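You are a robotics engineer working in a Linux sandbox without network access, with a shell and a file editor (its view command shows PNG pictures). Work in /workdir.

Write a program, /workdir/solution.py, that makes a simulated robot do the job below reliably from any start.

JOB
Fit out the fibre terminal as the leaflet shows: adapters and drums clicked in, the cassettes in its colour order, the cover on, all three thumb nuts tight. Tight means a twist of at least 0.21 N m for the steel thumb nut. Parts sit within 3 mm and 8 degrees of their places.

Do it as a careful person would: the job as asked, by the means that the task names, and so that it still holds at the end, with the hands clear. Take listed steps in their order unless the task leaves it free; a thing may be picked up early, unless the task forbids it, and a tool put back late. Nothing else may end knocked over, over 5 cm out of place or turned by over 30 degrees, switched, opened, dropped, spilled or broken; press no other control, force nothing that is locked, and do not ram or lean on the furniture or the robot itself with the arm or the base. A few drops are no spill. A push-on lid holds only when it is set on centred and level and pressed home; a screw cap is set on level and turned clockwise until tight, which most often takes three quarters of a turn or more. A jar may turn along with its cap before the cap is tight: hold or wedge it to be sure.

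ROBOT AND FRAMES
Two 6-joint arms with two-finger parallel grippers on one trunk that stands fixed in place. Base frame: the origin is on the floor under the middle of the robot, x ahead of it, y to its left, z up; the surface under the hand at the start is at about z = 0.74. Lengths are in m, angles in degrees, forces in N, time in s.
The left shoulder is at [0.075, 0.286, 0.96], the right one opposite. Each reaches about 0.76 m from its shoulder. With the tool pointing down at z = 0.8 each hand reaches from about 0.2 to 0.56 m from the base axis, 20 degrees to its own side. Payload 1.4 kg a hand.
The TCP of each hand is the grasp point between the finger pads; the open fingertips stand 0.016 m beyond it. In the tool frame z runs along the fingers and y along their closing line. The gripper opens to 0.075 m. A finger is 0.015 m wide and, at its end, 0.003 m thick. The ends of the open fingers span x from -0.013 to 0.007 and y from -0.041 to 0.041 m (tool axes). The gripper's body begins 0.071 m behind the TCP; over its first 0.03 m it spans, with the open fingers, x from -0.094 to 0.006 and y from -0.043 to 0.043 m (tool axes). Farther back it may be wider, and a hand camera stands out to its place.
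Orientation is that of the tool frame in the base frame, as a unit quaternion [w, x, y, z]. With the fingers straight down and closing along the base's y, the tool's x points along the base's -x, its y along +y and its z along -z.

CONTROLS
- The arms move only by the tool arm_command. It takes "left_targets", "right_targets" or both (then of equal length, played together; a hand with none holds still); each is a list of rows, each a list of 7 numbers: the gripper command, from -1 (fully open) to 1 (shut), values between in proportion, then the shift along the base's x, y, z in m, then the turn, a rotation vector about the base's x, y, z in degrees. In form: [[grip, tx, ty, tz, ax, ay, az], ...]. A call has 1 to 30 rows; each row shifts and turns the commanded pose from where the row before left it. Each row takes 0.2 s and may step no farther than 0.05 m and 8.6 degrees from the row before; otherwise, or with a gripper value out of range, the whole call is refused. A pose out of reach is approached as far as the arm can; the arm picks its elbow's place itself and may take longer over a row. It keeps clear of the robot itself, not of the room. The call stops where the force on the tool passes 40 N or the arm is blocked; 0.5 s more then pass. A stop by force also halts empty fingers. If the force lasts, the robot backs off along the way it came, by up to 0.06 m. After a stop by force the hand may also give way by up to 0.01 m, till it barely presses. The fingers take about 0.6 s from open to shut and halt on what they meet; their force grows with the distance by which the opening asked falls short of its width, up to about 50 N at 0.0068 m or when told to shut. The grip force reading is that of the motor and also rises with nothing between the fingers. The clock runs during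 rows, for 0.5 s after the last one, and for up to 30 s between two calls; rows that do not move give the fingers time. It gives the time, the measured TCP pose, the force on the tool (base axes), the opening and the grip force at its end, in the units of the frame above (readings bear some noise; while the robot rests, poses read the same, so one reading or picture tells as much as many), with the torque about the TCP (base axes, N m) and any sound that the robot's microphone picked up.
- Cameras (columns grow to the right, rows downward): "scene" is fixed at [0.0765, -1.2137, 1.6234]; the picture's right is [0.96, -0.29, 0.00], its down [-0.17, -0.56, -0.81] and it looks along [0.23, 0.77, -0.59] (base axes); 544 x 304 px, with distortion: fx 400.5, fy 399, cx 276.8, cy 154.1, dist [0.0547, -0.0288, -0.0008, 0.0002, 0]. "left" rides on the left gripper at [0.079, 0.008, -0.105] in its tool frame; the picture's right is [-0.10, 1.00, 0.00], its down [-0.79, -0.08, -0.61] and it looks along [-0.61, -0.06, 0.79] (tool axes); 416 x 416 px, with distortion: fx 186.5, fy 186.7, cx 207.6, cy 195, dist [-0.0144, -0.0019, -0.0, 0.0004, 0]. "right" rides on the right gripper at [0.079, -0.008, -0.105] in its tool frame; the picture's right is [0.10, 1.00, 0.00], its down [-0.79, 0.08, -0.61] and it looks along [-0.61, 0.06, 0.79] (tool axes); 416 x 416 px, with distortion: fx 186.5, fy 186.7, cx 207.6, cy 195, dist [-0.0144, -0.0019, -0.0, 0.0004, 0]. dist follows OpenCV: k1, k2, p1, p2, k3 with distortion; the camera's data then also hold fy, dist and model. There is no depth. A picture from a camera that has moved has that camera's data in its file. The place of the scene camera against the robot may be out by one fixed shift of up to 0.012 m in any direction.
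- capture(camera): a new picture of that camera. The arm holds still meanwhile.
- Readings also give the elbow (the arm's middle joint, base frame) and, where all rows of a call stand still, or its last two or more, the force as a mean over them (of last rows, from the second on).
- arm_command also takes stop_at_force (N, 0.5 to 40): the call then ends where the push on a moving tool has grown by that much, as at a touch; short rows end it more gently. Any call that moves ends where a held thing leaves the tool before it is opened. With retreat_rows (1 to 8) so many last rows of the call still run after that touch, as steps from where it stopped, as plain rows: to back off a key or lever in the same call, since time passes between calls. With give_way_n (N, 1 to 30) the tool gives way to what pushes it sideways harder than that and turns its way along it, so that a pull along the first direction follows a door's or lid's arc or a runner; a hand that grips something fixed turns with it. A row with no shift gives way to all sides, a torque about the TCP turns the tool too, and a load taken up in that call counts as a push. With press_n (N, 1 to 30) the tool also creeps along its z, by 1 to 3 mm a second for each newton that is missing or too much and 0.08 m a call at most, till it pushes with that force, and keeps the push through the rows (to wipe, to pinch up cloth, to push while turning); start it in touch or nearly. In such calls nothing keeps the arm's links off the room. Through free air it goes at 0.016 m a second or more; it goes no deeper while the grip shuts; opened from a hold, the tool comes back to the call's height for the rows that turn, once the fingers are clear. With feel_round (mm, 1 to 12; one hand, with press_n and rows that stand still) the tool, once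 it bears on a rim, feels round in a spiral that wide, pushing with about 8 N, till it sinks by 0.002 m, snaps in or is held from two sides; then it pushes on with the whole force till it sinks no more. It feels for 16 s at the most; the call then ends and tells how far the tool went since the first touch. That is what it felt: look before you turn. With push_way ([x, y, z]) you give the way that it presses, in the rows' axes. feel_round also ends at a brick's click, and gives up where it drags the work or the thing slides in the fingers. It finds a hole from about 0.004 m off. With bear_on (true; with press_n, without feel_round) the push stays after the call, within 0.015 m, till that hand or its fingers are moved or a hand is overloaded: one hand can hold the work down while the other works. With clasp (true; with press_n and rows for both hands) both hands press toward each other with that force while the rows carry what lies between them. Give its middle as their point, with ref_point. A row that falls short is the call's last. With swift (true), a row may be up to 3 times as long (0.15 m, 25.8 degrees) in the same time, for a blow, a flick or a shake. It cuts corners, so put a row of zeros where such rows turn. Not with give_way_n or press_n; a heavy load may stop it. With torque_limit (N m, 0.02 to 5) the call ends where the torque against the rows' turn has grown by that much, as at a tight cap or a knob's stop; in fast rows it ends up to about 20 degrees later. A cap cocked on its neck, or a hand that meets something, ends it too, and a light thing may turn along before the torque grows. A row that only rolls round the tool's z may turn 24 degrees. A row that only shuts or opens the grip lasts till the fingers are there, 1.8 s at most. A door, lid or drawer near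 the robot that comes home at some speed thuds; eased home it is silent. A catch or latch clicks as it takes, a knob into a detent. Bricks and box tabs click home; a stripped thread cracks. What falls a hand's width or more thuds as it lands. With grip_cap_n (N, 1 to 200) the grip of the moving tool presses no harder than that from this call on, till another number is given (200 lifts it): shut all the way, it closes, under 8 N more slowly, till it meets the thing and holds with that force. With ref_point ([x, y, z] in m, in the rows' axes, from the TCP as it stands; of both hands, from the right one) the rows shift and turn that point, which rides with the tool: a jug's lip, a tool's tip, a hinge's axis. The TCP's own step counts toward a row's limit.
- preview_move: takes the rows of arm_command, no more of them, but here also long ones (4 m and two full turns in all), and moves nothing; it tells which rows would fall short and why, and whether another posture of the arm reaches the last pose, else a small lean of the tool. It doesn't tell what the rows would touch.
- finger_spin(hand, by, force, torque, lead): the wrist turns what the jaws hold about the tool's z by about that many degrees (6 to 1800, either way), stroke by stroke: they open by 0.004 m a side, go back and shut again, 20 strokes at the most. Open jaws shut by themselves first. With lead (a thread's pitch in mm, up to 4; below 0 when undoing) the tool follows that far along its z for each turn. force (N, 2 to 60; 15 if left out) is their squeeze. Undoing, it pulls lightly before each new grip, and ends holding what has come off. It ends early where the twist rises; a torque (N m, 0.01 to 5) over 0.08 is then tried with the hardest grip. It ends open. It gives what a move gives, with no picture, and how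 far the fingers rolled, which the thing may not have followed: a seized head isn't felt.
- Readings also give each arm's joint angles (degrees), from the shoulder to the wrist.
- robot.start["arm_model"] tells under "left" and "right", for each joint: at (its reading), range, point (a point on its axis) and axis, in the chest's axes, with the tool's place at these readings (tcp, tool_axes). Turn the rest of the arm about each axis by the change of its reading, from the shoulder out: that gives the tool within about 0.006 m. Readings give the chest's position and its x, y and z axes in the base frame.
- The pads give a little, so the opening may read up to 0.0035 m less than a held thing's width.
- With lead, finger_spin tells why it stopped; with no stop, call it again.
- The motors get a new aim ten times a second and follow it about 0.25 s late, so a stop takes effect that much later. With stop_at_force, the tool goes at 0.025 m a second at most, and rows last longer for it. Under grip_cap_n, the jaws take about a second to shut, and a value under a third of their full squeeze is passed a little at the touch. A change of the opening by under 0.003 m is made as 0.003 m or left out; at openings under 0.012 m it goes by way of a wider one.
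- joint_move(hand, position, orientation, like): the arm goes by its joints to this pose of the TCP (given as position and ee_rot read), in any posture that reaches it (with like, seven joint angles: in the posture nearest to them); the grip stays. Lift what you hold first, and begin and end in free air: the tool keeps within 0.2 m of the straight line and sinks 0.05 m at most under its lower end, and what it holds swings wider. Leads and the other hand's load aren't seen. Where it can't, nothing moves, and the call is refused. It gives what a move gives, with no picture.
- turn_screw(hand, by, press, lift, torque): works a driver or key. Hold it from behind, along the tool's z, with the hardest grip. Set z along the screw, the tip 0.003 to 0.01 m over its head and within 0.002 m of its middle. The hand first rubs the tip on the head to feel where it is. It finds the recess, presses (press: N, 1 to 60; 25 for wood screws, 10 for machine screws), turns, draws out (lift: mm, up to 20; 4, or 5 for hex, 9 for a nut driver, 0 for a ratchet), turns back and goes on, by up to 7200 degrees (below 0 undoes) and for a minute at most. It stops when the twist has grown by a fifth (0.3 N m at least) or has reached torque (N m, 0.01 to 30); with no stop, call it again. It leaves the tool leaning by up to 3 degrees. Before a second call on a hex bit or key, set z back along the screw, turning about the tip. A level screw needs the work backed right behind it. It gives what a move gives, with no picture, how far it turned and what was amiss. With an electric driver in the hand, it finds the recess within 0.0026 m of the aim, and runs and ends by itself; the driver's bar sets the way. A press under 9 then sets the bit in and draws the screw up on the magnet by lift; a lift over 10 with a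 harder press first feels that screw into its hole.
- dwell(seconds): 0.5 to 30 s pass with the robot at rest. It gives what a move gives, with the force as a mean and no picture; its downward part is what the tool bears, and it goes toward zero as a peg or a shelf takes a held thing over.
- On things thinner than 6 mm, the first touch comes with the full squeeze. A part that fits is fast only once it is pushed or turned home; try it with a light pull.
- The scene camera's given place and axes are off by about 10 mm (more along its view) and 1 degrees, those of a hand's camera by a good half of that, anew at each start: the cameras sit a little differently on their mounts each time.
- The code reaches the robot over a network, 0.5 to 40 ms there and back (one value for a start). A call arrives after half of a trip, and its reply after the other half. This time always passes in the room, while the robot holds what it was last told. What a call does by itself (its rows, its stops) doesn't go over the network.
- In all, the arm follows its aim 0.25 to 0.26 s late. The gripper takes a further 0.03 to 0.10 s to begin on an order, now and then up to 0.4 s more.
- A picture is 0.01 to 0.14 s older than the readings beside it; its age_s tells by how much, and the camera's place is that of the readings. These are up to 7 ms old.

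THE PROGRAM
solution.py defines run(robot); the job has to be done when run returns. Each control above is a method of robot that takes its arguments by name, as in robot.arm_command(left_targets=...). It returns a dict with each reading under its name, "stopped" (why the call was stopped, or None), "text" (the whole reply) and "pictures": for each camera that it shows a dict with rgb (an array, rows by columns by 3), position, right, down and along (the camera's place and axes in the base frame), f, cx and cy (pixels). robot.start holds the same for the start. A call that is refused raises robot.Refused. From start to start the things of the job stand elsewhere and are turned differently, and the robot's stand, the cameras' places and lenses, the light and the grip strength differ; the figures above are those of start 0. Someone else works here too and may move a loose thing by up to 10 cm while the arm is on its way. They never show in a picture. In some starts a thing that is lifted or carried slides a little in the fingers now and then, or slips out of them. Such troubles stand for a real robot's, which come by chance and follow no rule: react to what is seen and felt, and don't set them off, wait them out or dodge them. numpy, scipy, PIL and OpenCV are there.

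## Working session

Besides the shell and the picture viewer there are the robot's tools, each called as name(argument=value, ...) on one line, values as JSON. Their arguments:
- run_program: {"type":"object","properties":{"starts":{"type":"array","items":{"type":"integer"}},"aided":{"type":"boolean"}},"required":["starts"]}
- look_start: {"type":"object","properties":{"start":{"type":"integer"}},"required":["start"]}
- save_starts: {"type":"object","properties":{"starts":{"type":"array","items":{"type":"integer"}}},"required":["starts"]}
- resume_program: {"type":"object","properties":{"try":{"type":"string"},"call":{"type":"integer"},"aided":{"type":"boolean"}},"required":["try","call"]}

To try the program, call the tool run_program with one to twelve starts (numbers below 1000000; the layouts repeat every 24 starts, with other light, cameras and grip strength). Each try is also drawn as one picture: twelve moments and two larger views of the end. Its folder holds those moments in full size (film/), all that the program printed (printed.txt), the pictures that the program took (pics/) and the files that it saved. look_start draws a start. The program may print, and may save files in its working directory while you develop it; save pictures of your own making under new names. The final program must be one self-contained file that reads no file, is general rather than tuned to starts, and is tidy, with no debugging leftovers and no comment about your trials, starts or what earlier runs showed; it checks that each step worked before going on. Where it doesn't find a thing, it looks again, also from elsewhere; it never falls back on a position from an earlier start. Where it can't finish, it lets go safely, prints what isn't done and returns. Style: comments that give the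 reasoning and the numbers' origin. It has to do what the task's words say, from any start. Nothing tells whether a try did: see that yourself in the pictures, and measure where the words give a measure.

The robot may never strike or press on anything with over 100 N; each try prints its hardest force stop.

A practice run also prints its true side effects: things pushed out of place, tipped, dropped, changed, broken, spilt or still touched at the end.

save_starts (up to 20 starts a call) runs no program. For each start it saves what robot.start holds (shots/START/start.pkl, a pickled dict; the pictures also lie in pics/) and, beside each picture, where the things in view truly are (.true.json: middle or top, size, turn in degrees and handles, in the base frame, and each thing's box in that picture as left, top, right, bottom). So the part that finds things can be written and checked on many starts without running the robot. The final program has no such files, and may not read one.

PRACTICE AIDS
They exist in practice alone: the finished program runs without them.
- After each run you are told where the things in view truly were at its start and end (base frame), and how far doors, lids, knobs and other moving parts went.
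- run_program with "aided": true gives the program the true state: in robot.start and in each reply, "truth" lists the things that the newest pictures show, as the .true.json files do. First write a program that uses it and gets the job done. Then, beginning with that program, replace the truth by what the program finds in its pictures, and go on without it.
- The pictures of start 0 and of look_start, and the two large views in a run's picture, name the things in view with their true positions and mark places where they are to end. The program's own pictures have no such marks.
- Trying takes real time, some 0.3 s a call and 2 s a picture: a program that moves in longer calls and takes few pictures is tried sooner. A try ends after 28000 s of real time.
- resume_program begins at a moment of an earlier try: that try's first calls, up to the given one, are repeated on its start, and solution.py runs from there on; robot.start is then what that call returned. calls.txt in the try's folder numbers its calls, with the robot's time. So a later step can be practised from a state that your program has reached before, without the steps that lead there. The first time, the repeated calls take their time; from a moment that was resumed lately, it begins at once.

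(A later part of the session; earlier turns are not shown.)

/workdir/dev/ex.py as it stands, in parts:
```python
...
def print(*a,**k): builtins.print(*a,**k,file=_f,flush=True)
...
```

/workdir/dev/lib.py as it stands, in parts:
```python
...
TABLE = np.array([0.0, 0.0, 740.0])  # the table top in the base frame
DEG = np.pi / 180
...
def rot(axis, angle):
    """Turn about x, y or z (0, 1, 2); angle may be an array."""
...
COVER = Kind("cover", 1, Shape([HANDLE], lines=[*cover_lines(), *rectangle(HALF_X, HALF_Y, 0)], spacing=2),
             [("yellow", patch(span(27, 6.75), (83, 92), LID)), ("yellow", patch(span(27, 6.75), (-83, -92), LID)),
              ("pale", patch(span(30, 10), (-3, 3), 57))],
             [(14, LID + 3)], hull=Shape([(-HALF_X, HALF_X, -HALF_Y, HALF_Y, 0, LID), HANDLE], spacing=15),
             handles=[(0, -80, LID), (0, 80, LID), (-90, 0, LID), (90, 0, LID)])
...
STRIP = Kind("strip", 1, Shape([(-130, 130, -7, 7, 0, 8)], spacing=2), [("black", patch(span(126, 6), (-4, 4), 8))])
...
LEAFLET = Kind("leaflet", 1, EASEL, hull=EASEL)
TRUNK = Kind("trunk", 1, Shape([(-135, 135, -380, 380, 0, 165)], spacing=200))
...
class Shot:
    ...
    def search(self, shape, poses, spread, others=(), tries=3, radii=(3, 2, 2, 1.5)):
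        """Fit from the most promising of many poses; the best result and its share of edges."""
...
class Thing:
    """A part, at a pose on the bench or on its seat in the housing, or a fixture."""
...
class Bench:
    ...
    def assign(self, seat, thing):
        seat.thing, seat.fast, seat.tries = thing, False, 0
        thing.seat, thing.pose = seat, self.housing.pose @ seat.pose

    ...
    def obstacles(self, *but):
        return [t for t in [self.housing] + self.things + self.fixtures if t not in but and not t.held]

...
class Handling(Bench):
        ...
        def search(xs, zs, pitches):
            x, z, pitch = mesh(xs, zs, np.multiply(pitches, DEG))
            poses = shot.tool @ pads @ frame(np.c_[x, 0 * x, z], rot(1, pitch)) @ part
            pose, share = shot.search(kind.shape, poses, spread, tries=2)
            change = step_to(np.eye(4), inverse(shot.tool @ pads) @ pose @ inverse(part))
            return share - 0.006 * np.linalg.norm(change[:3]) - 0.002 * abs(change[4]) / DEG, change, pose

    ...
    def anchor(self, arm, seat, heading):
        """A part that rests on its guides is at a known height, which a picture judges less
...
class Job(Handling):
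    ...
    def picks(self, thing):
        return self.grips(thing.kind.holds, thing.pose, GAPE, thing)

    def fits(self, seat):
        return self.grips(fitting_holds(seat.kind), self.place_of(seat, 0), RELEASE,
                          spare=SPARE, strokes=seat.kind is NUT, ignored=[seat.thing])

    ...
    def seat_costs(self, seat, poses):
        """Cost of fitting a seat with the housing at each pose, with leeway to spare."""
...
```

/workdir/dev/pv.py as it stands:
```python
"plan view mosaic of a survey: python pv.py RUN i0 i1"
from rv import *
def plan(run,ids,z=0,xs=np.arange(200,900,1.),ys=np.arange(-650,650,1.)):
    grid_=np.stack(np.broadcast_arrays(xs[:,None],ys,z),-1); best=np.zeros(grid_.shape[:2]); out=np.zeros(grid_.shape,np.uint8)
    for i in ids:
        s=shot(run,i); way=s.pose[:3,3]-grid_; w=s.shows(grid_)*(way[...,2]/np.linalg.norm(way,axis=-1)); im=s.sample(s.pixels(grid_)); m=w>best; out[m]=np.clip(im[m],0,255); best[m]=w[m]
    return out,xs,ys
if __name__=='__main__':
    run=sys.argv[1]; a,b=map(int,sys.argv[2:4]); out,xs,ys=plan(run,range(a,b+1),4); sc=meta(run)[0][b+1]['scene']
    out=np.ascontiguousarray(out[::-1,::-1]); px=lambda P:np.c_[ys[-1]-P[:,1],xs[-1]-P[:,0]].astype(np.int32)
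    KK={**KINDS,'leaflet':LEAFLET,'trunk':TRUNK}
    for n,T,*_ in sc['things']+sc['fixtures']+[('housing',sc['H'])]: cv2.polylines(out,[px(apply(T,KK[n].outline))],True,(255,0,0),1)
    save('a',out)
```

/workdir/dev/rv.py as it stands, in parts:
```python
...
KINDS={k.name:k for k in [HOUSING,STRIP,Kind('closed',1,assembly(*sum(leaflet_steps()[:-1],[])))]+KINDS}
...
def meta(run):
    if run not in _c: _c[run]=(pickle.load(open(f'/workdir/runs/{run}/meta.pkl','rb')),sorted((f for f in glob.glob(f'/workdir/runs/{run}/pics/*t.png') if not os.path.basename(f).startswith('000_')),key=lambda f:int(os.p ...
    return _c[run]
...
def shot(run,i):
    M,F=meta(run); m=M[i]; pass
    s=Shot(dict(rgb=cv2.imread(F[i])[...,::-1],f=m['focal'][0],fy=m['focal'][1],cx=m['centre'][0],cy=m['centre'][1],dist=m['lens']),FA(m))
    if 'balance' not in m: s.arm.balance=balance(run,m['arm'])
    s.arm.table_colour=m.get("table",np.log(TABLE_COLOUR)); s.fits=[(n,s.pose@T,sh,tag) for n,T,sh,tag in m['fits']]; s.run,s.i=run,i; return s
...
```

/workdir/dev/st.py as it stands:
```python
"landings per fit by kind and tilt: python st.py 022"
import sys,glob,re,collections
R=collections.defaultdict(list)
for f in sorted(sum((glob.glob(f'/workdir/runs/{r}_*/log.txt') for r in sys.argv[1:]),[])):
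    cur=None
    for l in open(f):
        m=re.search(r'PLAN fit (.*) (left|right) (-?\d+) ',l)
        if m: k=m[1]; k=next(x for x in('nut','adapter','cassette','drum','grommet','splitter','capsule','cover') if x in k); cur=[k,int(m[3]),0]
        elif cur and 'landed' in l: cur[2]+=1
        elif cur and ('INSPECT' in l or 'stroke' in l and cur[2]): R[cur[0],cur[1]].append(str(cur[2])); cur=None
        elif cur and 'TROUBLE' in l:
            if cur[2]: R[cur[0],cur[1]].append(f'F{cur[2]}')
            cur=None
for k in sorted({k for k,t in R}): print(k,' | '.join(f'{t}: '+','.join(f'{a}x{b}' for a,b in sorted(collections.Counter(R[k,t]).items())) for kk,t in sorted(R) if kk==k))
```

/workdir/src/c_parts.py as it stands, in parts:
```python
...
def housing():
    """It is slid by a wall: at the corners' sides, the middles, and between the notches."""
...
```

View /workdir/v/a.png

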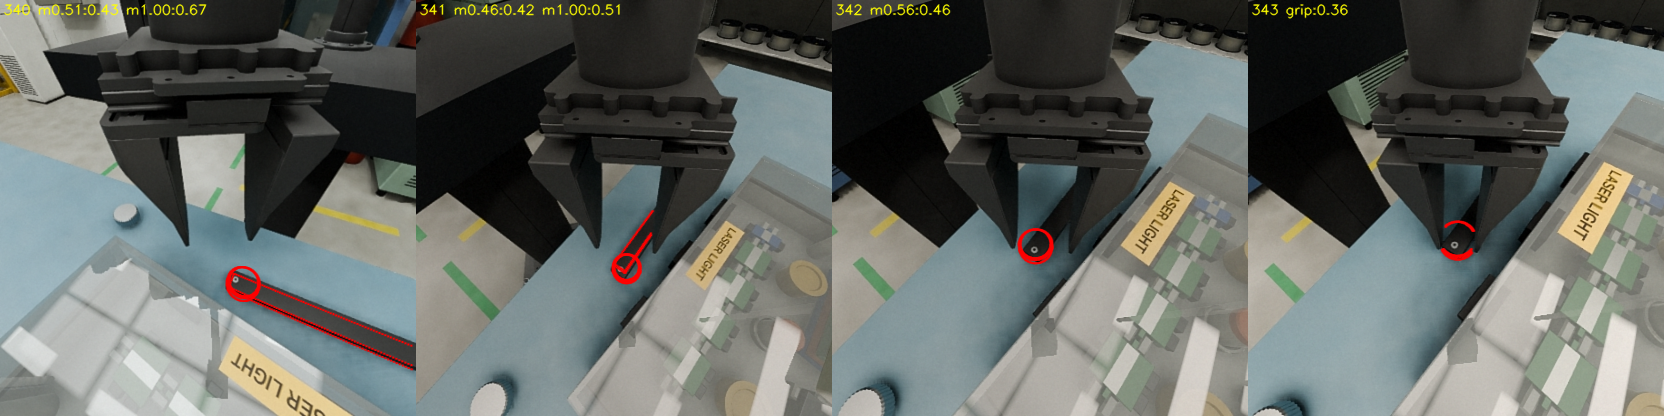

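```bash
cd /workdir/dev; ./lg 022_start270 1290 1750 "PLAN|TROUBLE|landed|INSPECT|took|truly|cannot|rested|inside|lift|slid|HEARD" | cut -c1-110 | head -70; ./lg 022_start271 455 630 "PLAN|TROUBLE|took|refind|HEARD|slid" | cut -c1-120
```

```text
[1307s c877 p164] took drum error -0.25 31.8 [1.3 0 -0.2 0 -0.4 0]
[1323s c892 p167] landed [0.4 1.7 14.9 0.3 0.2 0.1] depth 15.4
[1324s c894 p168] rested [1.4 1.8 15.1 0.3 -0.1 0.1]
[1340s c905 p169] landed [-1.9 -1.1 8.5 -0.8 0.1 -0.2] depth 15.4
[1341s c907 p170] inside [-10.2 -0.9 18.4 -0.8 21.7 -0.2]
[1348s c915 p171] landed [1.9 1.4 18.1 0.3 0.1 0] depth 15.4
[1349s c917 p172] rested [2.6 1 8.1 -0.3 5.3 -2.1]
[1351s c919 p173] inside [3 1 7.9 -0.4 5.2 -2.3]
[1358s c927 p174] landed [-5.6 -5.1 4.9 -1.3 1.9 0.5] depth 15.4
[1359s c929 p175] inside [-19.2 7.1 7.5 -0.9 0.6 -5.8]
[1362s c933 p176] TROUBLE the housing is not where it was
[1364s c934 p176] test lift 14.89
[1380s c948 p179] PLAN fit left drum left 8 0.25 2.17
[1394s c962 p181] took drum error -1.79 31.8 [-1.1 0 -2.5 0 -0.2 0]
[1410s c978 p184] landed [-2.1 -1.4 2.6 -0.6 0.2 0] depth 15.4
[1411s c980 p185] inside [-1.8 -0.6 2.9 -0.4 0.2 0.2]
[1421s c990 p186] INSPECT left drum [0 0.1 1 -0.5 0.6 0] 0.8
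[1421s c990 p186] PLAN rake drum left [788 224 0 0 0] [-134.3 14 0] 122 -1.16
[1442s c1002 p188] PLAN rake drum left [766 230 0 0 0] [-134.3 13.4 0] 130 -2.07
[1464s c1015 p190] PLAN rake drum left [745 234 0 0 0] [-134.4 12.9 0] 138 -2.36
[1487s c1028 p192] PLAN fit right drum left 35 2.74 6.46
[1501s c1042 p194] took drum error -1.46 31.8 [0.1 0 -0.2 0 -0.3 0]
[1517s c1059 p197] landed [-0.8 -0.2 14.4 -0.1 0 0] depth 15.4
[1518s c1061 p198] rested [2.7 1.2 15.1 -0.1 -0.3 0]
[1536s c1073 p199] landed [-1.3 -0.3 14.4 0.1 0.3 0] depth 15.4
[1537s c1075 p200] rested [0.8 0.3 15.1 0.2 0.1 0.1]
[1556s c1086 p201] landed [5.2 2.6 25.2 0.1 -1.4 -0.2] depth 15.4
[1558s c1088 p202] rested [2.4 4.4 26.4 0.7 -1 0.4]
[1575s c1099 p203] landed [-0.3 5.8 24.3 2.9 -2 1.2] depth 15.4
[1576s c1101 p204] rested [0 6.8 26 2.8 -1.8 1.2]
[1593s c1112 p205] landed [-0.4 10.2 24.4 7.4 -2.2 2.7] depth 15.4
[1594s c1114 p206] rested [0.1 11.1 25.9 7.2 -2.1 2.8]
[1604s c1117 p206] TROUBLE the right drum does not enter its guides
[1605s c1118 p206] test lift 9.65
[1618s c1130 p208] PLAN place [555 36 -6 -2 1] -> [539 236 -86 0 0] 359.21 all 7000
[1618s c1130 p208] PLAN slide left 16 11 11
[1639s c1141 p210] slid [555 36 -6 -2 1] [539 236 -86 0 0] [536 237 -85 0 0] 3.2 [-0.3 1.6 -2 16 128.5 57.3]
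[1639s c1141 p210] slid [555 36 -6 -2 1] [539 236 -86 0 0] [536 237 -85 0 0] 3.2 [-0.3 1.6 -2 16 128.5 57.3]
[1643s c1146 p211] PLAN fit right drum left 35 3.11 2.9
[1660s c1161 p213] took drum error 1.52 31.1 [0.2 0 -1.6 0 -0.1 0]
[1677s c1177 p216] landed [8.9 -2.3 24.9 -1.3 -4 0.3] depth 15.4
[1678s c1179 p217] rested [2.1 0.4 25.9 -1.3 -4.8 -1]
[1696s c1190 p218] landed [8.5 -1.9 25.4 -1.9 -6.4 1] depth 15.4
[1697s c1192 p219] rested [8.4 -2.6 26.1 -2.1 -0.4 0.5]
[1714s c1203 p220] landed [2.4 -0.9 26.6 -1.5 -6.3 0] depth 15.4
[1715s c1205 p221] rested [4.3 -0.4 27.5 -1 -6.8 0.4]
[1732s c1216 p222] TROUBLE the left arm: stopped in row 3 (left hand): the force on the tool passed its limit 
[1732s c1217 p222] test lift 9.54
[1745s c1229 p224] TROUBLE the drum is not where it was
[463s c332 p70] PLAN fit adapter 4 right 8 0.42 0.53
[467s c335 p71] refind green adapter [-1.3 -18.3 0 0 0 -0.2] 0.57
[467s c335 p71] TROUBLE the green adapter cannot be taken as planned
[467s c335 p71] PLAN fit adapter 3 left 35 3.94 4.09
[484s c339 p72] refind green adapter [5.4 -4.2 0 0 0 -0.6] 1.04
[493s c343 p73] refind green adapter [-1.9 -0.4 0 0 0 0.4] 1.02
[498s c347 p73] took green adapter error -2.8 36.9 [0.4 0 0.6 0 -0.2 0]
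[532s c378 p79] PLAN place [557 -69 -91 0 0] -> [605 -69 -91 0 0] 67.16 5655
[532s c378 p79] PLAN slide right 16 4 4
[554s c389 p81] slid [557 -69 -91 0 0] [605 -69 -91 0 0] [606 -68 -91 0 0] 3.3 [3.2 0.6 -0.6 -172.9 215.4 107.8]
[554s c389 p81] slid [557 -69 -91 0 0] [605 -69 -91 0 0] [606 -68 -91 0 0] 3.3 [3.2 0.6 -0.6 -172.9 215.4 107.8]
[560s c395 p82] PLAN stage green adapter left 8 [425 -2 -90 8 0] -> [421 400 23 0 0] 3.38
[572s c400 p83] refind green adapter [0.4 -0.7 0 0 0 -1.2] 0.57
[580s c404 p84] refind green adapter [-0.7 0.3 0 0 0 0.2] 0.47
[589s c413 p84] TROUBLE the green adapter was not gripped properly
[592s c416 p85] PLAN place [605 -67 -91 0 0] -> [621 -67 -101 0 0] 31.53 5044
[592s c416 p85] PLAN slide right 16 2 2
[610s c427 p87] slid [605 -67 -91 0 0] [621 -67 -101 0 0] [619 -76 -102 0 0] 3.3 [7.4 4 -0.7 -871.2 1608.8 -106.4]
[612s c428 p87] slid [605 -67 -91 0 0] [621 -67 -101 0 0] [620 -55 -99 0 0] 3.3 [-8.3 -1.9 -1.5 1048.7 -2274.8 3.7]
[618s c435 p88] TROUBLE the green adapter is out of reach
[622s c438 p89] TROUBLE the green adapter is out of reach
```

```bash
cd /workdir/dev; python rv.py 022_start270 166 168 170 198 202 204 022_start271 70 71 83 84 85 89 k=2 crop=400 n=4
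```

```text
(no output)
```

View /workdir/v/a.png

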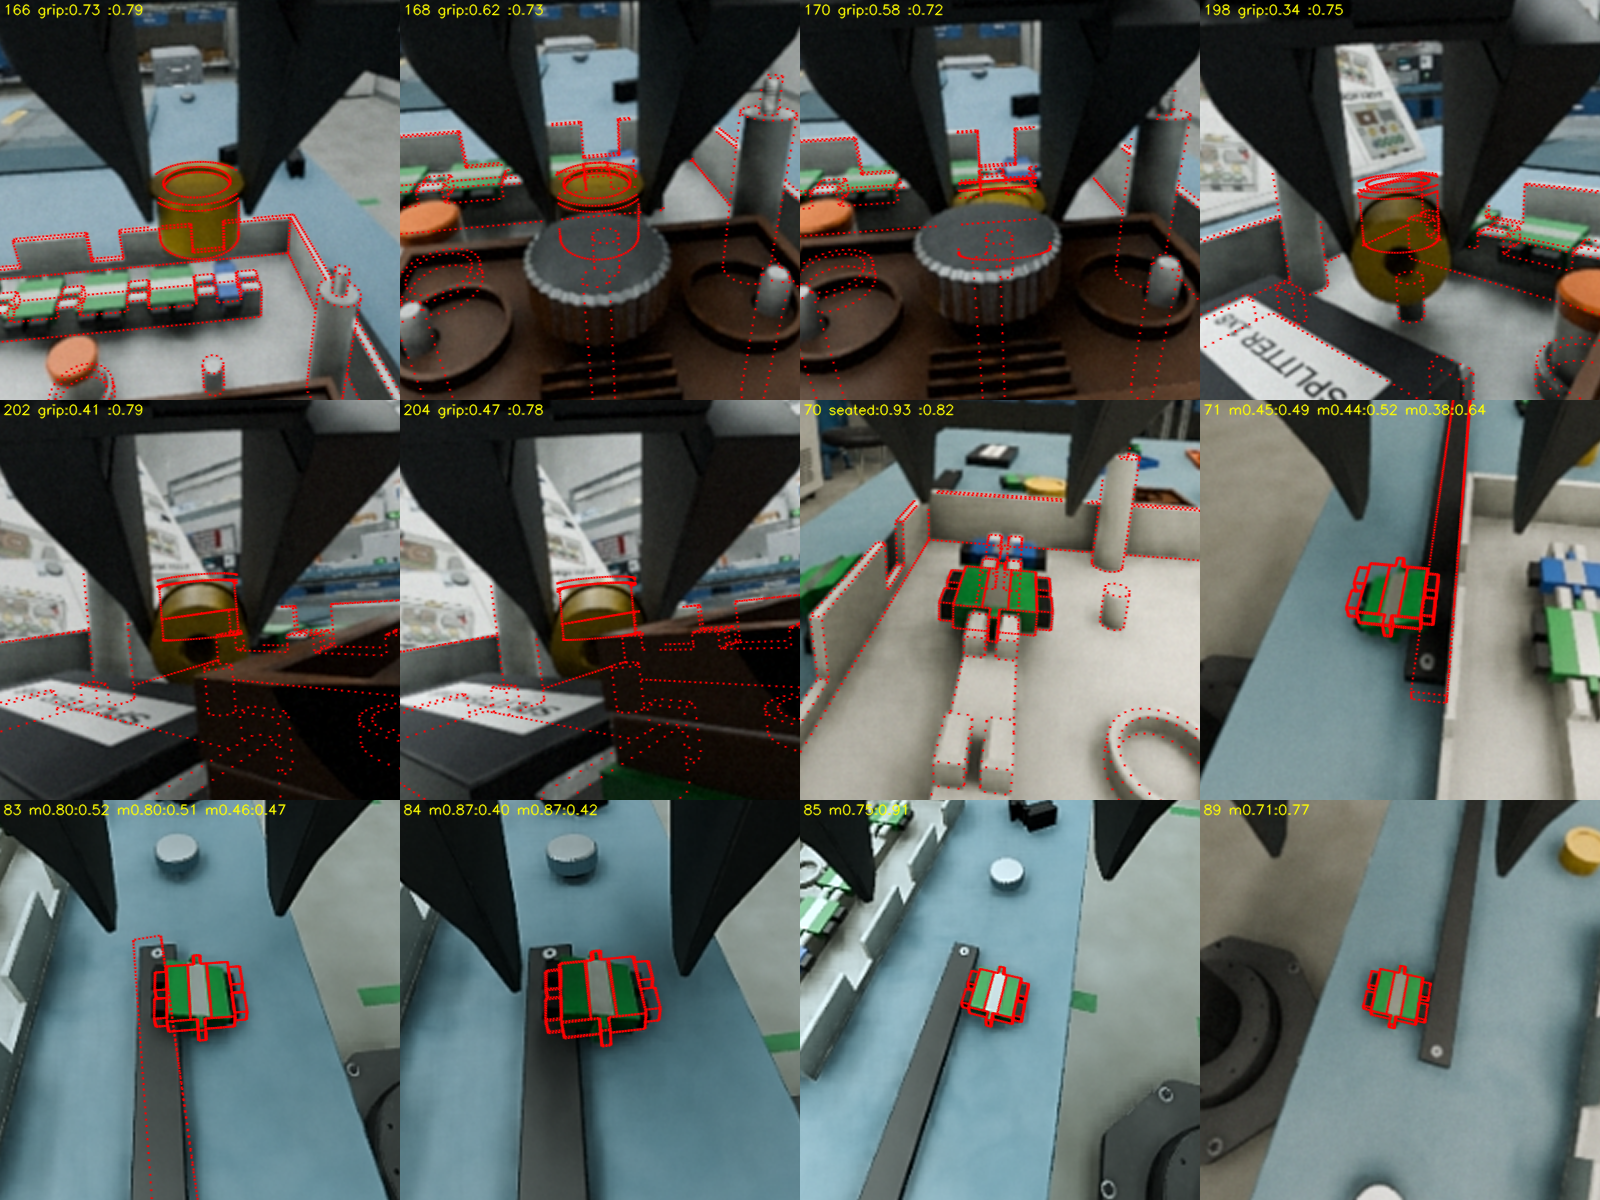

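```bash
cd /workdir/dev; ./lg 022_start273 1640 1925 "PLAN|TROUBLE|took|refind|HEARD|slid|INSP" | cut -c1-120; ./lg 022_start274 1380 1445 "PLAN|TROUBLE|slid" | head -5| cut -c1-120; python rv.py 022_start273 219 220 221 252 255 256 022_start274 161 162 k=1 n=4
```

```text
[1680s c1205 p219] INSPECT grommet 2 [0 0.1 0.1 -0.2 -0.4 -0.1] 1.0
[1680s c1205 p219] PLAN stage grommet right 22 [360 -172 41 0 0] -> [345 -225 112 0 0] 9.76
[1684s c1208 p220] refind grommet [-5.4 -22.6 0 0 0 -14.9] 0.25
[1684s c1208 p220] TROUBLE the grommet is not where it was
[1746s c1255 p235] TROUBLE the grommet is not to be seen
[1800s c1292 p247] PLAN rake grommet left [363 -167 -57 0 0] [-24.5 37.8 0] 162 3.51
[1817s c1296 p248] refind grommet [9.4 -11.5 0 0 0 13.4] 0.66
[1847s c1312 p251] PLAN stage grommet right 8 [369 -180 36 0 0] -> [370 -275 -90 0 0] 10.63
[1851s c1315 p252] refind grommet [-1.5 2.9 0 0 0 12.6] 0.48
[1851s c1315 p252] TROUBLE the grommet cannot be taken as planned
[1851s c1315 p252] PLAN stage grommet right 22 [366 -179 49 0 0] -> [345 -250 -68 0 0] 14.39
[1862s c1319 p253] refind grommet [8.8 -7.2 0 0 0 -11.2] 0.43
[1862s c1319 p253] TROUBLE the grommet cannot be taken as planned
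[1862s c1319 p253] PLAN stage grommet right 8 [377 -177 38 0 0] -> [395 -325 -158 0 0] 11.02
[1872s c1322 p254] refind grommet [-10.2 -3.5 0 0 0 16.4] 0.47
[1872s c1322 p254] TROUBLE the grommet cannot be taken as planned
[1872s c1322 p254] PLAN stage grommet right 28 [371 -186 54 0 0] -> [395 -325 90 0 0] 13.87
[1882s c1325 p255] refind grommet [-8.3 -4.5 0 0 0 3.6] 0.54
[1890s c1331 p256] refind grommet [-0.4 2.1 0 0 0 9.5] 0.45
[1899s c1339 p256] TROUBLE the grommet was not gripped properly
[1913s c1348 p259] PLAN stage grommet right 0 [373 -178 63 0 0] -> [395 -325 -90 0 0] 12.83
[1918s c1351 p260] refind grommet [-5.7 4.4 0 0 0 -6.3] 0.4
[1918s c1351 p260] TROUBLE the grommet is not where it was
[1392s c1022 p200] slid [472 -79 -55 0 0] [488 -79 -55 0 0] [484 -79 -55 0 0] 3.4 [7.2 2.5 -1.7 -664.8 1081.2 202.4]
[1392s c1022 p200] slid [472 -79 -55 0 0] [488 -79 -55 0 0] [484 -79 -55 0 0] 3.4 [7.2 2.5 -1.7 -664.8 1081.2 202.4]
[1397s c1028 p201] PLAN place [483 -78 -55 0 0] -> [467 -78 -55 0 0] 20.29 all 7000
[1397s c1028 p201] PLAN slide right 16 2 2
[1408s c1037 p203] slid [483 -78 -55 0 0] [467 -78 -55 0 0] [464 -79 -55 0 0] 3.4 [-1.2 0 -0.7 -43.8 139.2 55.5]
```

View /workdir/v/a.png

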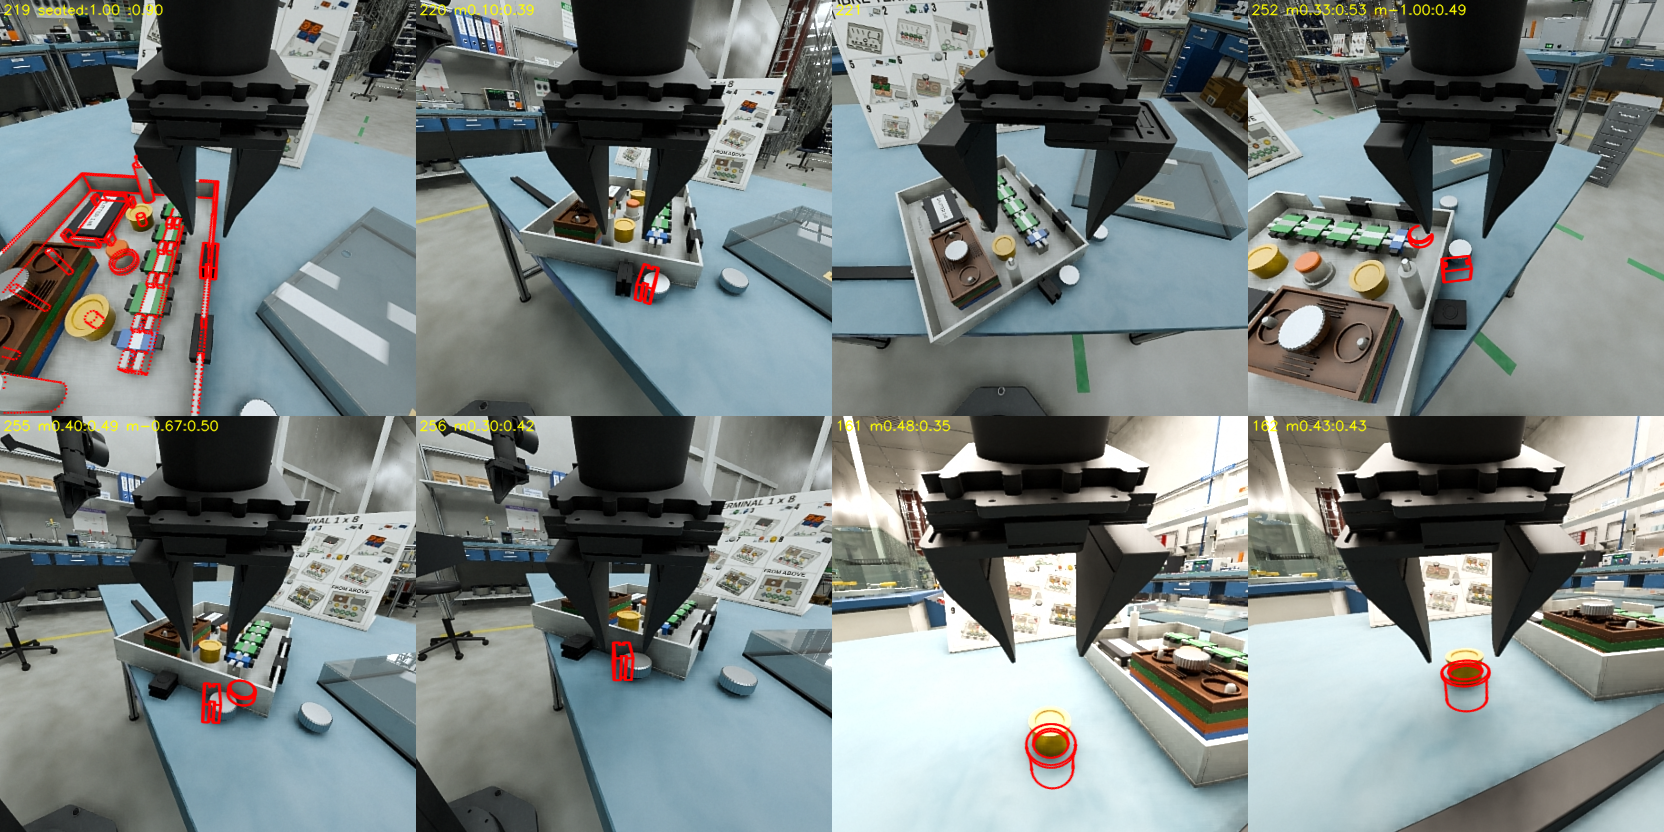

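```bash
cd /workdir/dev; tail -1 ../runs/021_start264/log.txt
cat > t49.py <<'EOF'
from rv import *
def truths(m):
    L=m['truth']; L=L if isinstance(L,list) else L['things']; return {(t['name'],round(t['centre'][0],2),round(t['centre'][1],2)):np.multiply(t['centre'],1e3)-TABLE for t in L}
KEY={'blue adapter':'single','green adapter':'twin','thumb nut':'nut'}
def errors(things,T):
    P=[]
    for n,pose in things:
        C=[c for k,c in T.items() if (KEY.get(n,n.split()[0]) in k[0]) and ('cass' in n)==('cass' in k[0])]
        if C:
            c=min(C,key=lambda c:np.hypot(*(c-pose[:3,3])[:2]))
            if np.hypot(*(c-pose[:3,3])[:2])<35: P.append((pose[:2,3],c[:2]))
    a,b=np.transpose(P,(1,0,2)); a0,b0=a-a.mean(0),b-b.mean(0); w=np.arctan2((a0[:,0]*b0[:,1]-a0[:,1]*b0[:,0]).sum(),(a0*b0).sum()); e=a0@rot(2,w)[:2,:2].T-b0
    return f'n{len(a)} shift {(a-b).mean(0)} turn {w/DEG:.1f} rms {np.sqrt((e**2).sum(1).mean()):.1f} max {np.hypot(*e.T).max():.1f} housing {e[0]}'
def alltruth(M):
    T={}
    for m in M[:28]: T.update(truths(m))
    return T
if __name__=='__main__':
  for s in range(265,277):
    M=meta(f'022_start{s}')[0]; sc=M[28]['scene']
    print(s,errors([('housing',sc['H'])]+[(n,T) for n,T,*_ in sc['things']],alltruth(M)))
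EOF
python t49.py; grep fit_arms ../runs/022_start271/log.txt | tail -1 | sed -E 's/ +/ /g'
```

```text
[273s c177 p42] cpu 80.81 wall 495.66
265 n16 shift [-6.8 -8.4] turn 1.4 rms 3.1 max 6.4 housing [1.1 0. ]
266 n19 shift [ -4.1 -11.8] turn 1.1 rms 2.2 max 4.1 housing [ 3.2 -0.5]
267 n18 shift [-12.9  -0.3] turn 0.4 rms 2.0 max 4.3 housing [ 2.8 -1. ]
268 n16 shift [-7.9  5.1] turn 0.0 rms 3.2 max 5.5 housing [ 2.7 -1.2]
269 n16 shift [-7.6  1. ] turn -0.2 rms 2.2 max 3.5 housing [ 2.1 -0.7]
270 n11 shift [  8.5 -24.2] turn 3.4 rms 3.3 max 5.4 housing [-0.5  2.1]
271 n16 shift [-3.5  5.8] turn -0.4 rms 2.2 max 4.5 housing [ 2.5 -1.4]
272 n18 shift [-12.9   4.3] turn -0.1 rms 2.8 max 4.8 housing [ 3.7 -0.7]
273 n16 shift [-4.1  2.6] turn 0.1 rms 2.9 max 5.6 housing [ 1.2 -1.6]
274 n1 shift [-4.8 10.1] turn 0.0 rms 0.0 max 0.0 housing [0. 0.]
275 n16 shift [-8.8 -0.9] turn 0.5 rms 2.7 max 5.5 housing [ 2.8 -1.1]
276 n18 shift [ -8.6 -12.4] turn 2.0 rms 2.3 max 4.8 housing [3.8 0.1]
[81s c52 p15] fit_arms 16 [631.8 -73.8] [-91.1 0.2 0. 0.7 0.2 -1. 2.2 -0.3 -0.8 0.1 -0.2 -0.1 0.4 -0.2 -1.6 -0.3 -0.2 -0.4 -0.2] rms [0.8 0.5 0.9 0.4 0.6 0.7 0.7 0.8 0.5 0.6 0.6 0.6 0.6 0.7 0.9 0.8]
```

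```bash
cd /workdir/dev; ./lg 022_start271 120 470 "PLAN (place|slide|stage|rake)|slid|PLAN fit" | cut -c1-130; ./lg 022_start273 0 1690 "PLAN (place|slide|stage|rake)|slid" | cut -c1-130 | tail -22; ./lg 022_start274 1200 1445 "PLAN (place|slide|stage|rake)" | cut -c1-130
```

```text
[126s c91 p27] PLAN place [632 -74 -91 0 0] -> [584 -54 -91 0 0] 281.02 7000
[126s c91 p27] PLAN stage thumb nut right 8 [479 -60 0 0 0] -> [471 -275 0 0 0] 0.54
[186s c119 p32] PLAN slide right 16 4 4
[202s c131 p34] slid [632 -74 -91 0 0] [584 -54 -91 0 0] [580 -52 -91 0 0] 3.3 [-2.9 0.6 -0.5 -134.6 -255.6 -79.9]
[202s c131 p34] slid [632 -74 -91 0 0] [584 -54 -91 0 0] [580 -52 -91 0 0] 3.3 [-2.9 0.6 -0.5 -134.6 -255.6 -79.9]
[206s c136 p35] PLAN fit adapter 5 right 16 3.11 1.37
[273s c190 p46] PLAN fit adapter 1 left 22 1.89 3.44
[326s c232 p53] PLAN fit adapter 2 right 35 3.17 3.17
[463s c332 p70] PLAN fit adapter 4 right 8 0.42 0.53
[467s c335 p71] PLAN fit adapter 3 left 35 3.94 4.09
[122s c88 p27] PLAN place [575 -6 90 0 0] -> [511 -46 40 0 0] 841.89 7000
[122s c88 p27] PLAN stage thumb nut right 8 [423 -57 0 0 0] -> [445 -250 0 0 0] 1.19
[182s c117 p32] PLAN slide right 16 7 7
[197s c128 p34] slid [575 -6 90 0 0] [511 -46 40 0 0] [507 -49 39 0 0] 3.4 [1.8 2.3 -2.2 -483.8 381.9 -318.4]
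[198s c129 p34] slid [575 -6 90 0 0] [511 -46 40 0 0] [514 -40 41 0 0] 3.4 [-1.9 -1.4 -2.1 709 -996.5 210.4]
[599s c468 p92] PLAN stage green adapter left 8 [388 239 -94 8 0] -> [445 100 -90 0 0] 6.63
[792s c618 p118] PLAN rake orange cassette left [676 202 -92 0 0] [-32.2 84 0] 154 0.14
[818s c630 p120] PLAN rake green cassette left [584 213 -96 0 0] [-47.4 126.4 0] 170 -1.38
[842s c643 p122] PLAN rake orange cassette left [646 289 -90 0 0] [-69.6 -115.7 0] 162 -0.98
[962s c734 p139] PLAN rake brown cassette left [728 413 -71 0 0] [-116.4 68.3 0] 138 -1.08
[990s c746 p141] PLAN rake brown cassette left [619 474 -69 0 0] [-134.8 6.4 0] 162 -3.0
[1680s c1205 p219] PLAN stage grommet right 22 [360 -172 41 0 0] -> [345 -225 112 0 0] 9.76
[1357s c996 p195] PLAN place [520 21 -14 0 0] -> [472 -79 -54 0 0] 180.43 all 7000
[1357s c996 p195] PLAN slide right 16 6 6
[1375s c1011 p198] PLAN place [472 -79 -55 0 0] -> [488 -79 -55 0 0] 17.0 all 7000
[1375s c1011 p198] PLAN slide right 16 2 2
[1397s c1028 p201] PLAN place [483 -78 -55 0 0] -> [467 -78 -55 0 0] 20.29 all 7000
[1397s c1028 p201] PLAN slide right 16 2 2
[1412s c1042 p204] PLAN place [465 -79 -55 0 0] -> [481 -79 -55 0 0] 17.0 all 7000
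[1412s c1042 p204] PLAN slide right 16 2 2
[1428s c1057 p207] PLAN place [477 -78 -55 0 0] -> [461 -78 -55 0 0] 23.78 all 7000
[1428s c1057 p207] PLAN slide right 16 2 2
```

```bash
cd /workdir/dev; cat mock.py; ./lg 022_start274 1340 1445 "PLAN|TROUBLE|INSP" | head -3 | cut -c1-130
```

```text
from lib import *; import traceback,lib,pickle,sys,time,io,glob
ST={}
for f in ("stock_96.pkl","stock_1.pkl"): ST.update({k%24:v for k,v in pickle.load(open(f,"rb")).items()})
K={k.name:k for k in KINDS}
class Rb: Refused=KeyError; start=pickle.load(open('/workdir/shots/0/start.pkl','rb'))
class Mock(Job):
    def calibrate(s): pass
    def survey(s): return []
    def map_table(s,_): pass
    def take_stock(s,_): pass
    def lose(s,t,why): raise Trouble(t.kind.name+why)
    def complete_stock(s): pass
    def park(s,a): pass
    def take(s,t,g): g.arm.thing=t; g.arm.hold=g.hold; t.held=True; s.note('')
    def note(s,x): s.acts.append(x) if x else 0
    def put(s,arm,pose): t=arm.thing; t.held=False; arm.thing=None; t.pose=pose; s.note('s:'+t.kind.name[:2]+t.kind.name.split()[-1][:3])
    def fit(s,seat,g): t=g.arm.thing; t.held=False; g.arm.thing=None; t.seat=seat; seat.thing=t; seat.fast=True; s.set_housing(s.housing.pose); s.worst=max(s.worst,(round(float(g.cost),1),seat.name,g.hold.tilt))
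    def start_thread(s,seat,g): s.fit(seat,g)
    def rake(s,t,arm,tool,shift): t.pose=s.trail(t,apply(tool,TIP[:3,3]),shift)[-1]; s.note('r:'+t.kind.name[:2]+t.kind.name.split()[-1][:3])
    def slide(s,g,path): s.note(f'H{apart(path[0],path[-1]):.0f}/{wrapped(yaw_of(path[-1])-yaw_of(path[0]))/DEG:.0f}'); s.set_housing(path[-1])
def setup(st):
    d=ST[st]; j=Mock(Rb); j.acts=[]; j.worst=(0,'',0); j.housing.pose=d['H']; j.table=d['table']; j.strip=Thing(STRIP,d['strip']); j.leaflet=Thing(LEAFLET,d['leaflet']); j.fixtures+=[j.strip,j.leaflet]
    j.things=[Thing(K[n],p) for n,p in d['things']]
    EXTRA={14:[('cover',flat(540,-425,-100*DEG))],22:[('cover',flat(530,-480,-88*DEG))],18:[('cover',flat(520,-500,0))],2:[('thumb nut',flat(715,-20))],23:[('capsule',flat(470,-400))]}
    for n,p in EXTRA.get(st,[]):
        if sum(t.kind is K[n] for t in j.things)<K[n].count: j.things.append(Thing(K[n],p))
    return j
if __name__=='__main__':
    v='v' in sys.argv
    for st in [int(a) for a in sys.argv[1:] if a!='v']:
        j=setup(st); DEV.f=None if v else io.StringIO(); t=time.time(); msgs=[]; lib.print=lambda *a: msgs.append(str(a[-1])); DEV.crash=lambda: (print(traceback.format_exc()),sys.exit())
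        j.work()
        print(st,f'{time.time()-t:.0f}s',' '.join(j.acts)[:260],j.worst,[s.name for s in sum(j.open_steps(),[])][:1],set(msgs) or '',flush=True)
[1357s c996 p195] INSPECT grommet 3 [0 -0.1 -0.4 0.4 -0.3 -0.2] 0.89
[1357s c996 p195] PLAN place [520 21 -14 0 0] -> [472 -79 -54 0 0] 180.43 all 7000
[1357s c996 p195] PLAN slide right 16 6 6
```

```bash
cd /workdir/dev; cat > sc.py <<'EOF'
"job with the scene that was logged with a picture"
from rv import *; import mock,io
KK={**KINDS,'leaflet':LEAFLET,'trunk':TRUNK}
def load(run,i,cls=None):
    M=meta(run)[0]; sc=M[i]['scene']; j=(cls or mock.Mock)(mock.Rb); j.acts=[]; j.worst=(0,'',0); j.housing.pose=sc['H']; j.table=sc['table']
    j.fixtures=[Thing(KK[n],T) for n,T in sc['fixtures']]
    j.strip=next((t for t in j.fixtures if t.kind is STRIP),None); j.leaflet=next((t for t in j.fixtures if t.kind is LEAFLET),None); seats={s.name:s for s in sum(j.steps,[])}
    for n,T,seat,held in sc['things']:
        t=Thing(KK[n],T); t.held=held; j.things.append(t)
        if seat: j.assign(seats[seat],t); seats[seat].fast=True
    for a in j.arms:
        m=next((m for m in M[i::-1] if m['arm']==a.name),None); a.offsets=m['offsets']; a.lean=np.zeros(3); a.bracket=m['mount']; a.balance=m['balance']; a.table_colour=m['table']; a.q=m['q']
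    return j
def jshot(j,run,i):
    s=shot(run,i); s.clutter=[(t.kind.hull if t.kind is COVER else t.kind.shape,t.pose) for t in j.obstacles()]; return s
EOF
cat > t50.py <<'EOF'
from sc import *
for i in (198,201,204,207,210):
    j=load('022_start274',i); print(DEV.xyw(j.housing.pose),[[(round(g.cost,1),g.arm.name,g.hold.tilt) for g in j.fits(s)[:2]] for s in j.steps[-2]+j.steps[-1]],[j.seat_costs(s,j.housing.pose[None]) for s in j.steps[-2]+j.steps[-1]],[(t.kind.name,DEV.xyw(t.pose)[:3],len(j.picks(t))) for t in j.loose] if i==210 else '')
EOF
python t50.py
```

```text
[471 -81 -55   0   0] [[(np.float64(0.7), 'right', 8), (np.float64(1.4), 'right', 0)], [(np.float64(0.0), 'left', 8), (np.float64(0.1), 'right', 8)], [(np.float64(0.8), 'right', 16), (np.float64(1.5), 'right', 8)]] [array([0.]), array([2.6]), array([3.8])] 
[484 -79 -55   0   0] [[(np.float64(0.7), 'right', 8), (np.float64(1.4), 'right', 0)], [(np.float64(0.0), 'left', 8), (np.float64(0.0), 'right', 8)], [(np.float64(1.8), 'right', 16)]] [array([0.]), array([3.2]), array([5.1])] 
[464 -79 -55   0   0] [[(np.float64(0.7), 'right', 8), (np.float64(1.5), 'right', 0)], [(np.float64(0.0), 'left', 8), (np.float64(0.1), 'right', 8)], [(np.float64(0.8), 'right', 8), (np.float64(0.8), 'right', 16)]] [array([0.]), array([2.6]), array([3.4])] 
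[478 -80 -55   0   0] [[(np.float64(0.7), 'right', 8), (np.float64(1.4), 'right', 0)], [(np.float64(0.0), 'left', 8), (np.float64(0.1), 'right', 8)], [(np.float64(1.0), 'right', 16), (np.float64(3.9), 'right', 8)]] [array([0.]), array([2.8]), array([4.3])] 
[458 -78 -56   0   0] [[(np.float64(0.7), 'right', 8), (np.float64(1.5), 'right', 0)], [(np.float64(0.0), 'left', 8), (np.float64(0.0), 'right', 8)], [(np.float64(0.2), 'right', 8), (np.float64(0.8), 'right', 16)]] [array([0.]), array([2.6]), array([3.4])] [('cover', array([ 710, -309,  180]), 2), ('thumb nut', array([ 433, -260,    0]), 9), ('thumb nut', array([ 539, -382,    0]), 9)]
```

```bash
cd /workdir/dev; cat > st2.py <<'EOF'
"in-hand error (estimate - truth) at the first landing, by kind and tilt"
import sys,glob,re,collections,numpy as np
np.set_printoptions(precision=1,suppress=True)
R=collections.defaultdict(list); S=collections.defaultdict(list)
num=lambda s:np.array(re.findall(r'-?\d+\.?\d*',s),float)
for f in sorted(sum((glob.glob(f'/workdir/runs/{r}_*/log.txt') for r in sys.argv[1:]),[])):
    cur=None
    for l in open(f):
        m=re.search(r'PLAN fit (.*) (left|right) (-?\d+) ',l)
        if m: k=m[1]; k=next(x for x in('nut','adapter','cassette','drum','grommet','splitter','capsule','cover') if x in k); cur=(k,'<=16' if int(m[3])<=16 else '22' if int(m[3])==22 else '>=28'); last=None
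        elif cur and ' truly ' in l: last=num(l.split('truly')[1])
        elif cur and 'landed' in l:
            if last is not None: R[cur].append(np.r_[last[:3],num(l.split('landed')[1])[2]-num(l.split('depth')[1])[0]])
            cur=None
        m=re.search(r'refind (.*) \[(.*)\] (.*)',l)
        if m: S[m[1].split()[-1]].append(float(m[3]))
for k in sorted(R): a=np.array(R[k]); print(k,len(a),np.median(a,0),a.std(0))
for k in S: print(k,len(S[k]),np.histogram(S[k],[-9,.4,.5,.55,.6,.65,.7,.8,9])[0])
EOF
python st2.py 022; grep -h "grip drum\|unseen drum" ../runs/022_start270/log.txt | sed -E 's/ +/ /g' | sed -n '14,18p' | cut -c1-120
```

```text
('adapter', '22') 8 [ 0.5  0.3 -0.5  0.2] [1.2 0.5 0.7 2.2]
('adapter', '<=16') 36 [ 0.1 -0.2 -0.5 -4.1] [6.4 0.6 2.3 2.8]
('adapter', '>=28') 20 [ 1.   0.2 -0.3  0.2] [3.  0.6 1.2 3. ]
('capsule', '<=16') 7 [ 0.8  0.1  0.  -5.6] [0.8 0.4 0.5 2.8]
('capsule', '>=28') 3 [ 1.  -0.4 -0.8 -6.2] [2.2 0.2 0.9 3.9]
('cassette', '22') 3 [0.8 0.2 1.1 0.5] [0.8 0.4 0.9 0.8]
('cassette', '<=16') 21 [  1.2   0.3   0.3 -10.2] [0.5 0.5 0.4 5.5]
('cassette', '>=28') 16 [ 0.5  0.1 -0.2 -9.2] [1.4 0.5 0.8 5.3]
('cover', '22') 2 [ 1.   0.  -0.3 -7. ] [0.6 0.2 0.1 0.2]
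('cover', '<=16') 2 [  0.6   0.3  -1.2 -10.6] [0.1 0.2 0.1 0.5]
('cover', '>=28') 2 [ 0.1 -0.6 -1.6 -6.1] [1.6 0.  0.5 5. ]
('drum', '<=16') 2 [ 2.5 -0.1  0.5 -5.1] [0.1 0.1 0.1 3.8]
('grommet', '22') 2 [ 0.9  0.   0.1 -0.8] [0.8 0.3 0.3 0.1]
('grommet', '<=16') 21 [ 0.5  0.1 -0.5 -1. ] [4.1 0.6 2.4 2.3]
('grommet', '>=28') 1 [ 4.2  0.  -0.2  0.3] [0. 0. 0. 0.]
('splitter', '22') 1 [ 0.5 -0.4 -0.5 -6.6] [0. 0. 0. 0.]
('splitter', '>=28') 9 [ 1.3  0.5  0.1 -5.9] [1.5 0.6 0.8 2.5]
adapter 166 [  5   2   1   3   1   1   6 147]
nut 143 [59  9  2  0  1  4 27 41]
splitter 32 [ 0  0  0  0  0  0  1 31]
cassette 140 [ 1  0  1  0  2  1 45 90]
capsule 21 [ 0  0  0  1  1  1 11  7]
drum 150 [18 73  8  1  0  0  3 47]
grommet 72 [ 6 15  1  3  0  1  2 44]
cover 20 [ 0  0  0  1  0  1  1 17]
[1396s c965 p182] grip drum 31.8 [ 2.4 0.5 -1.4 0.2 -0.5 -0. ] 0.81 0.81 => [ 1. 0.3 -0. 0. -0.1 -0. ]
[1400s c968 p183] grip drum 31.8 [-0.7 0.1 0.7 0. 0.4 0. ] 0.78 0.78 => [-0. 0. -0. 0. 0. 0.]
[1406s c975 p184] grip drum 31.8 [ 0.1 -0. -0.2 0. -0.3 -0. ] 0.83 0.84 => [-0. -0. -0. 0. -0. -0.]
[1411s c980 p185] grip drum 31.8 [-1.3 0.1 1.7 -0. -0. 0. ] 0.67 0.61 => [ 0. -0. 0.1 -0. -0. 0. ]
[1503s c1045 p195] grip unseen drum 31.8 0.23 0.21
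```

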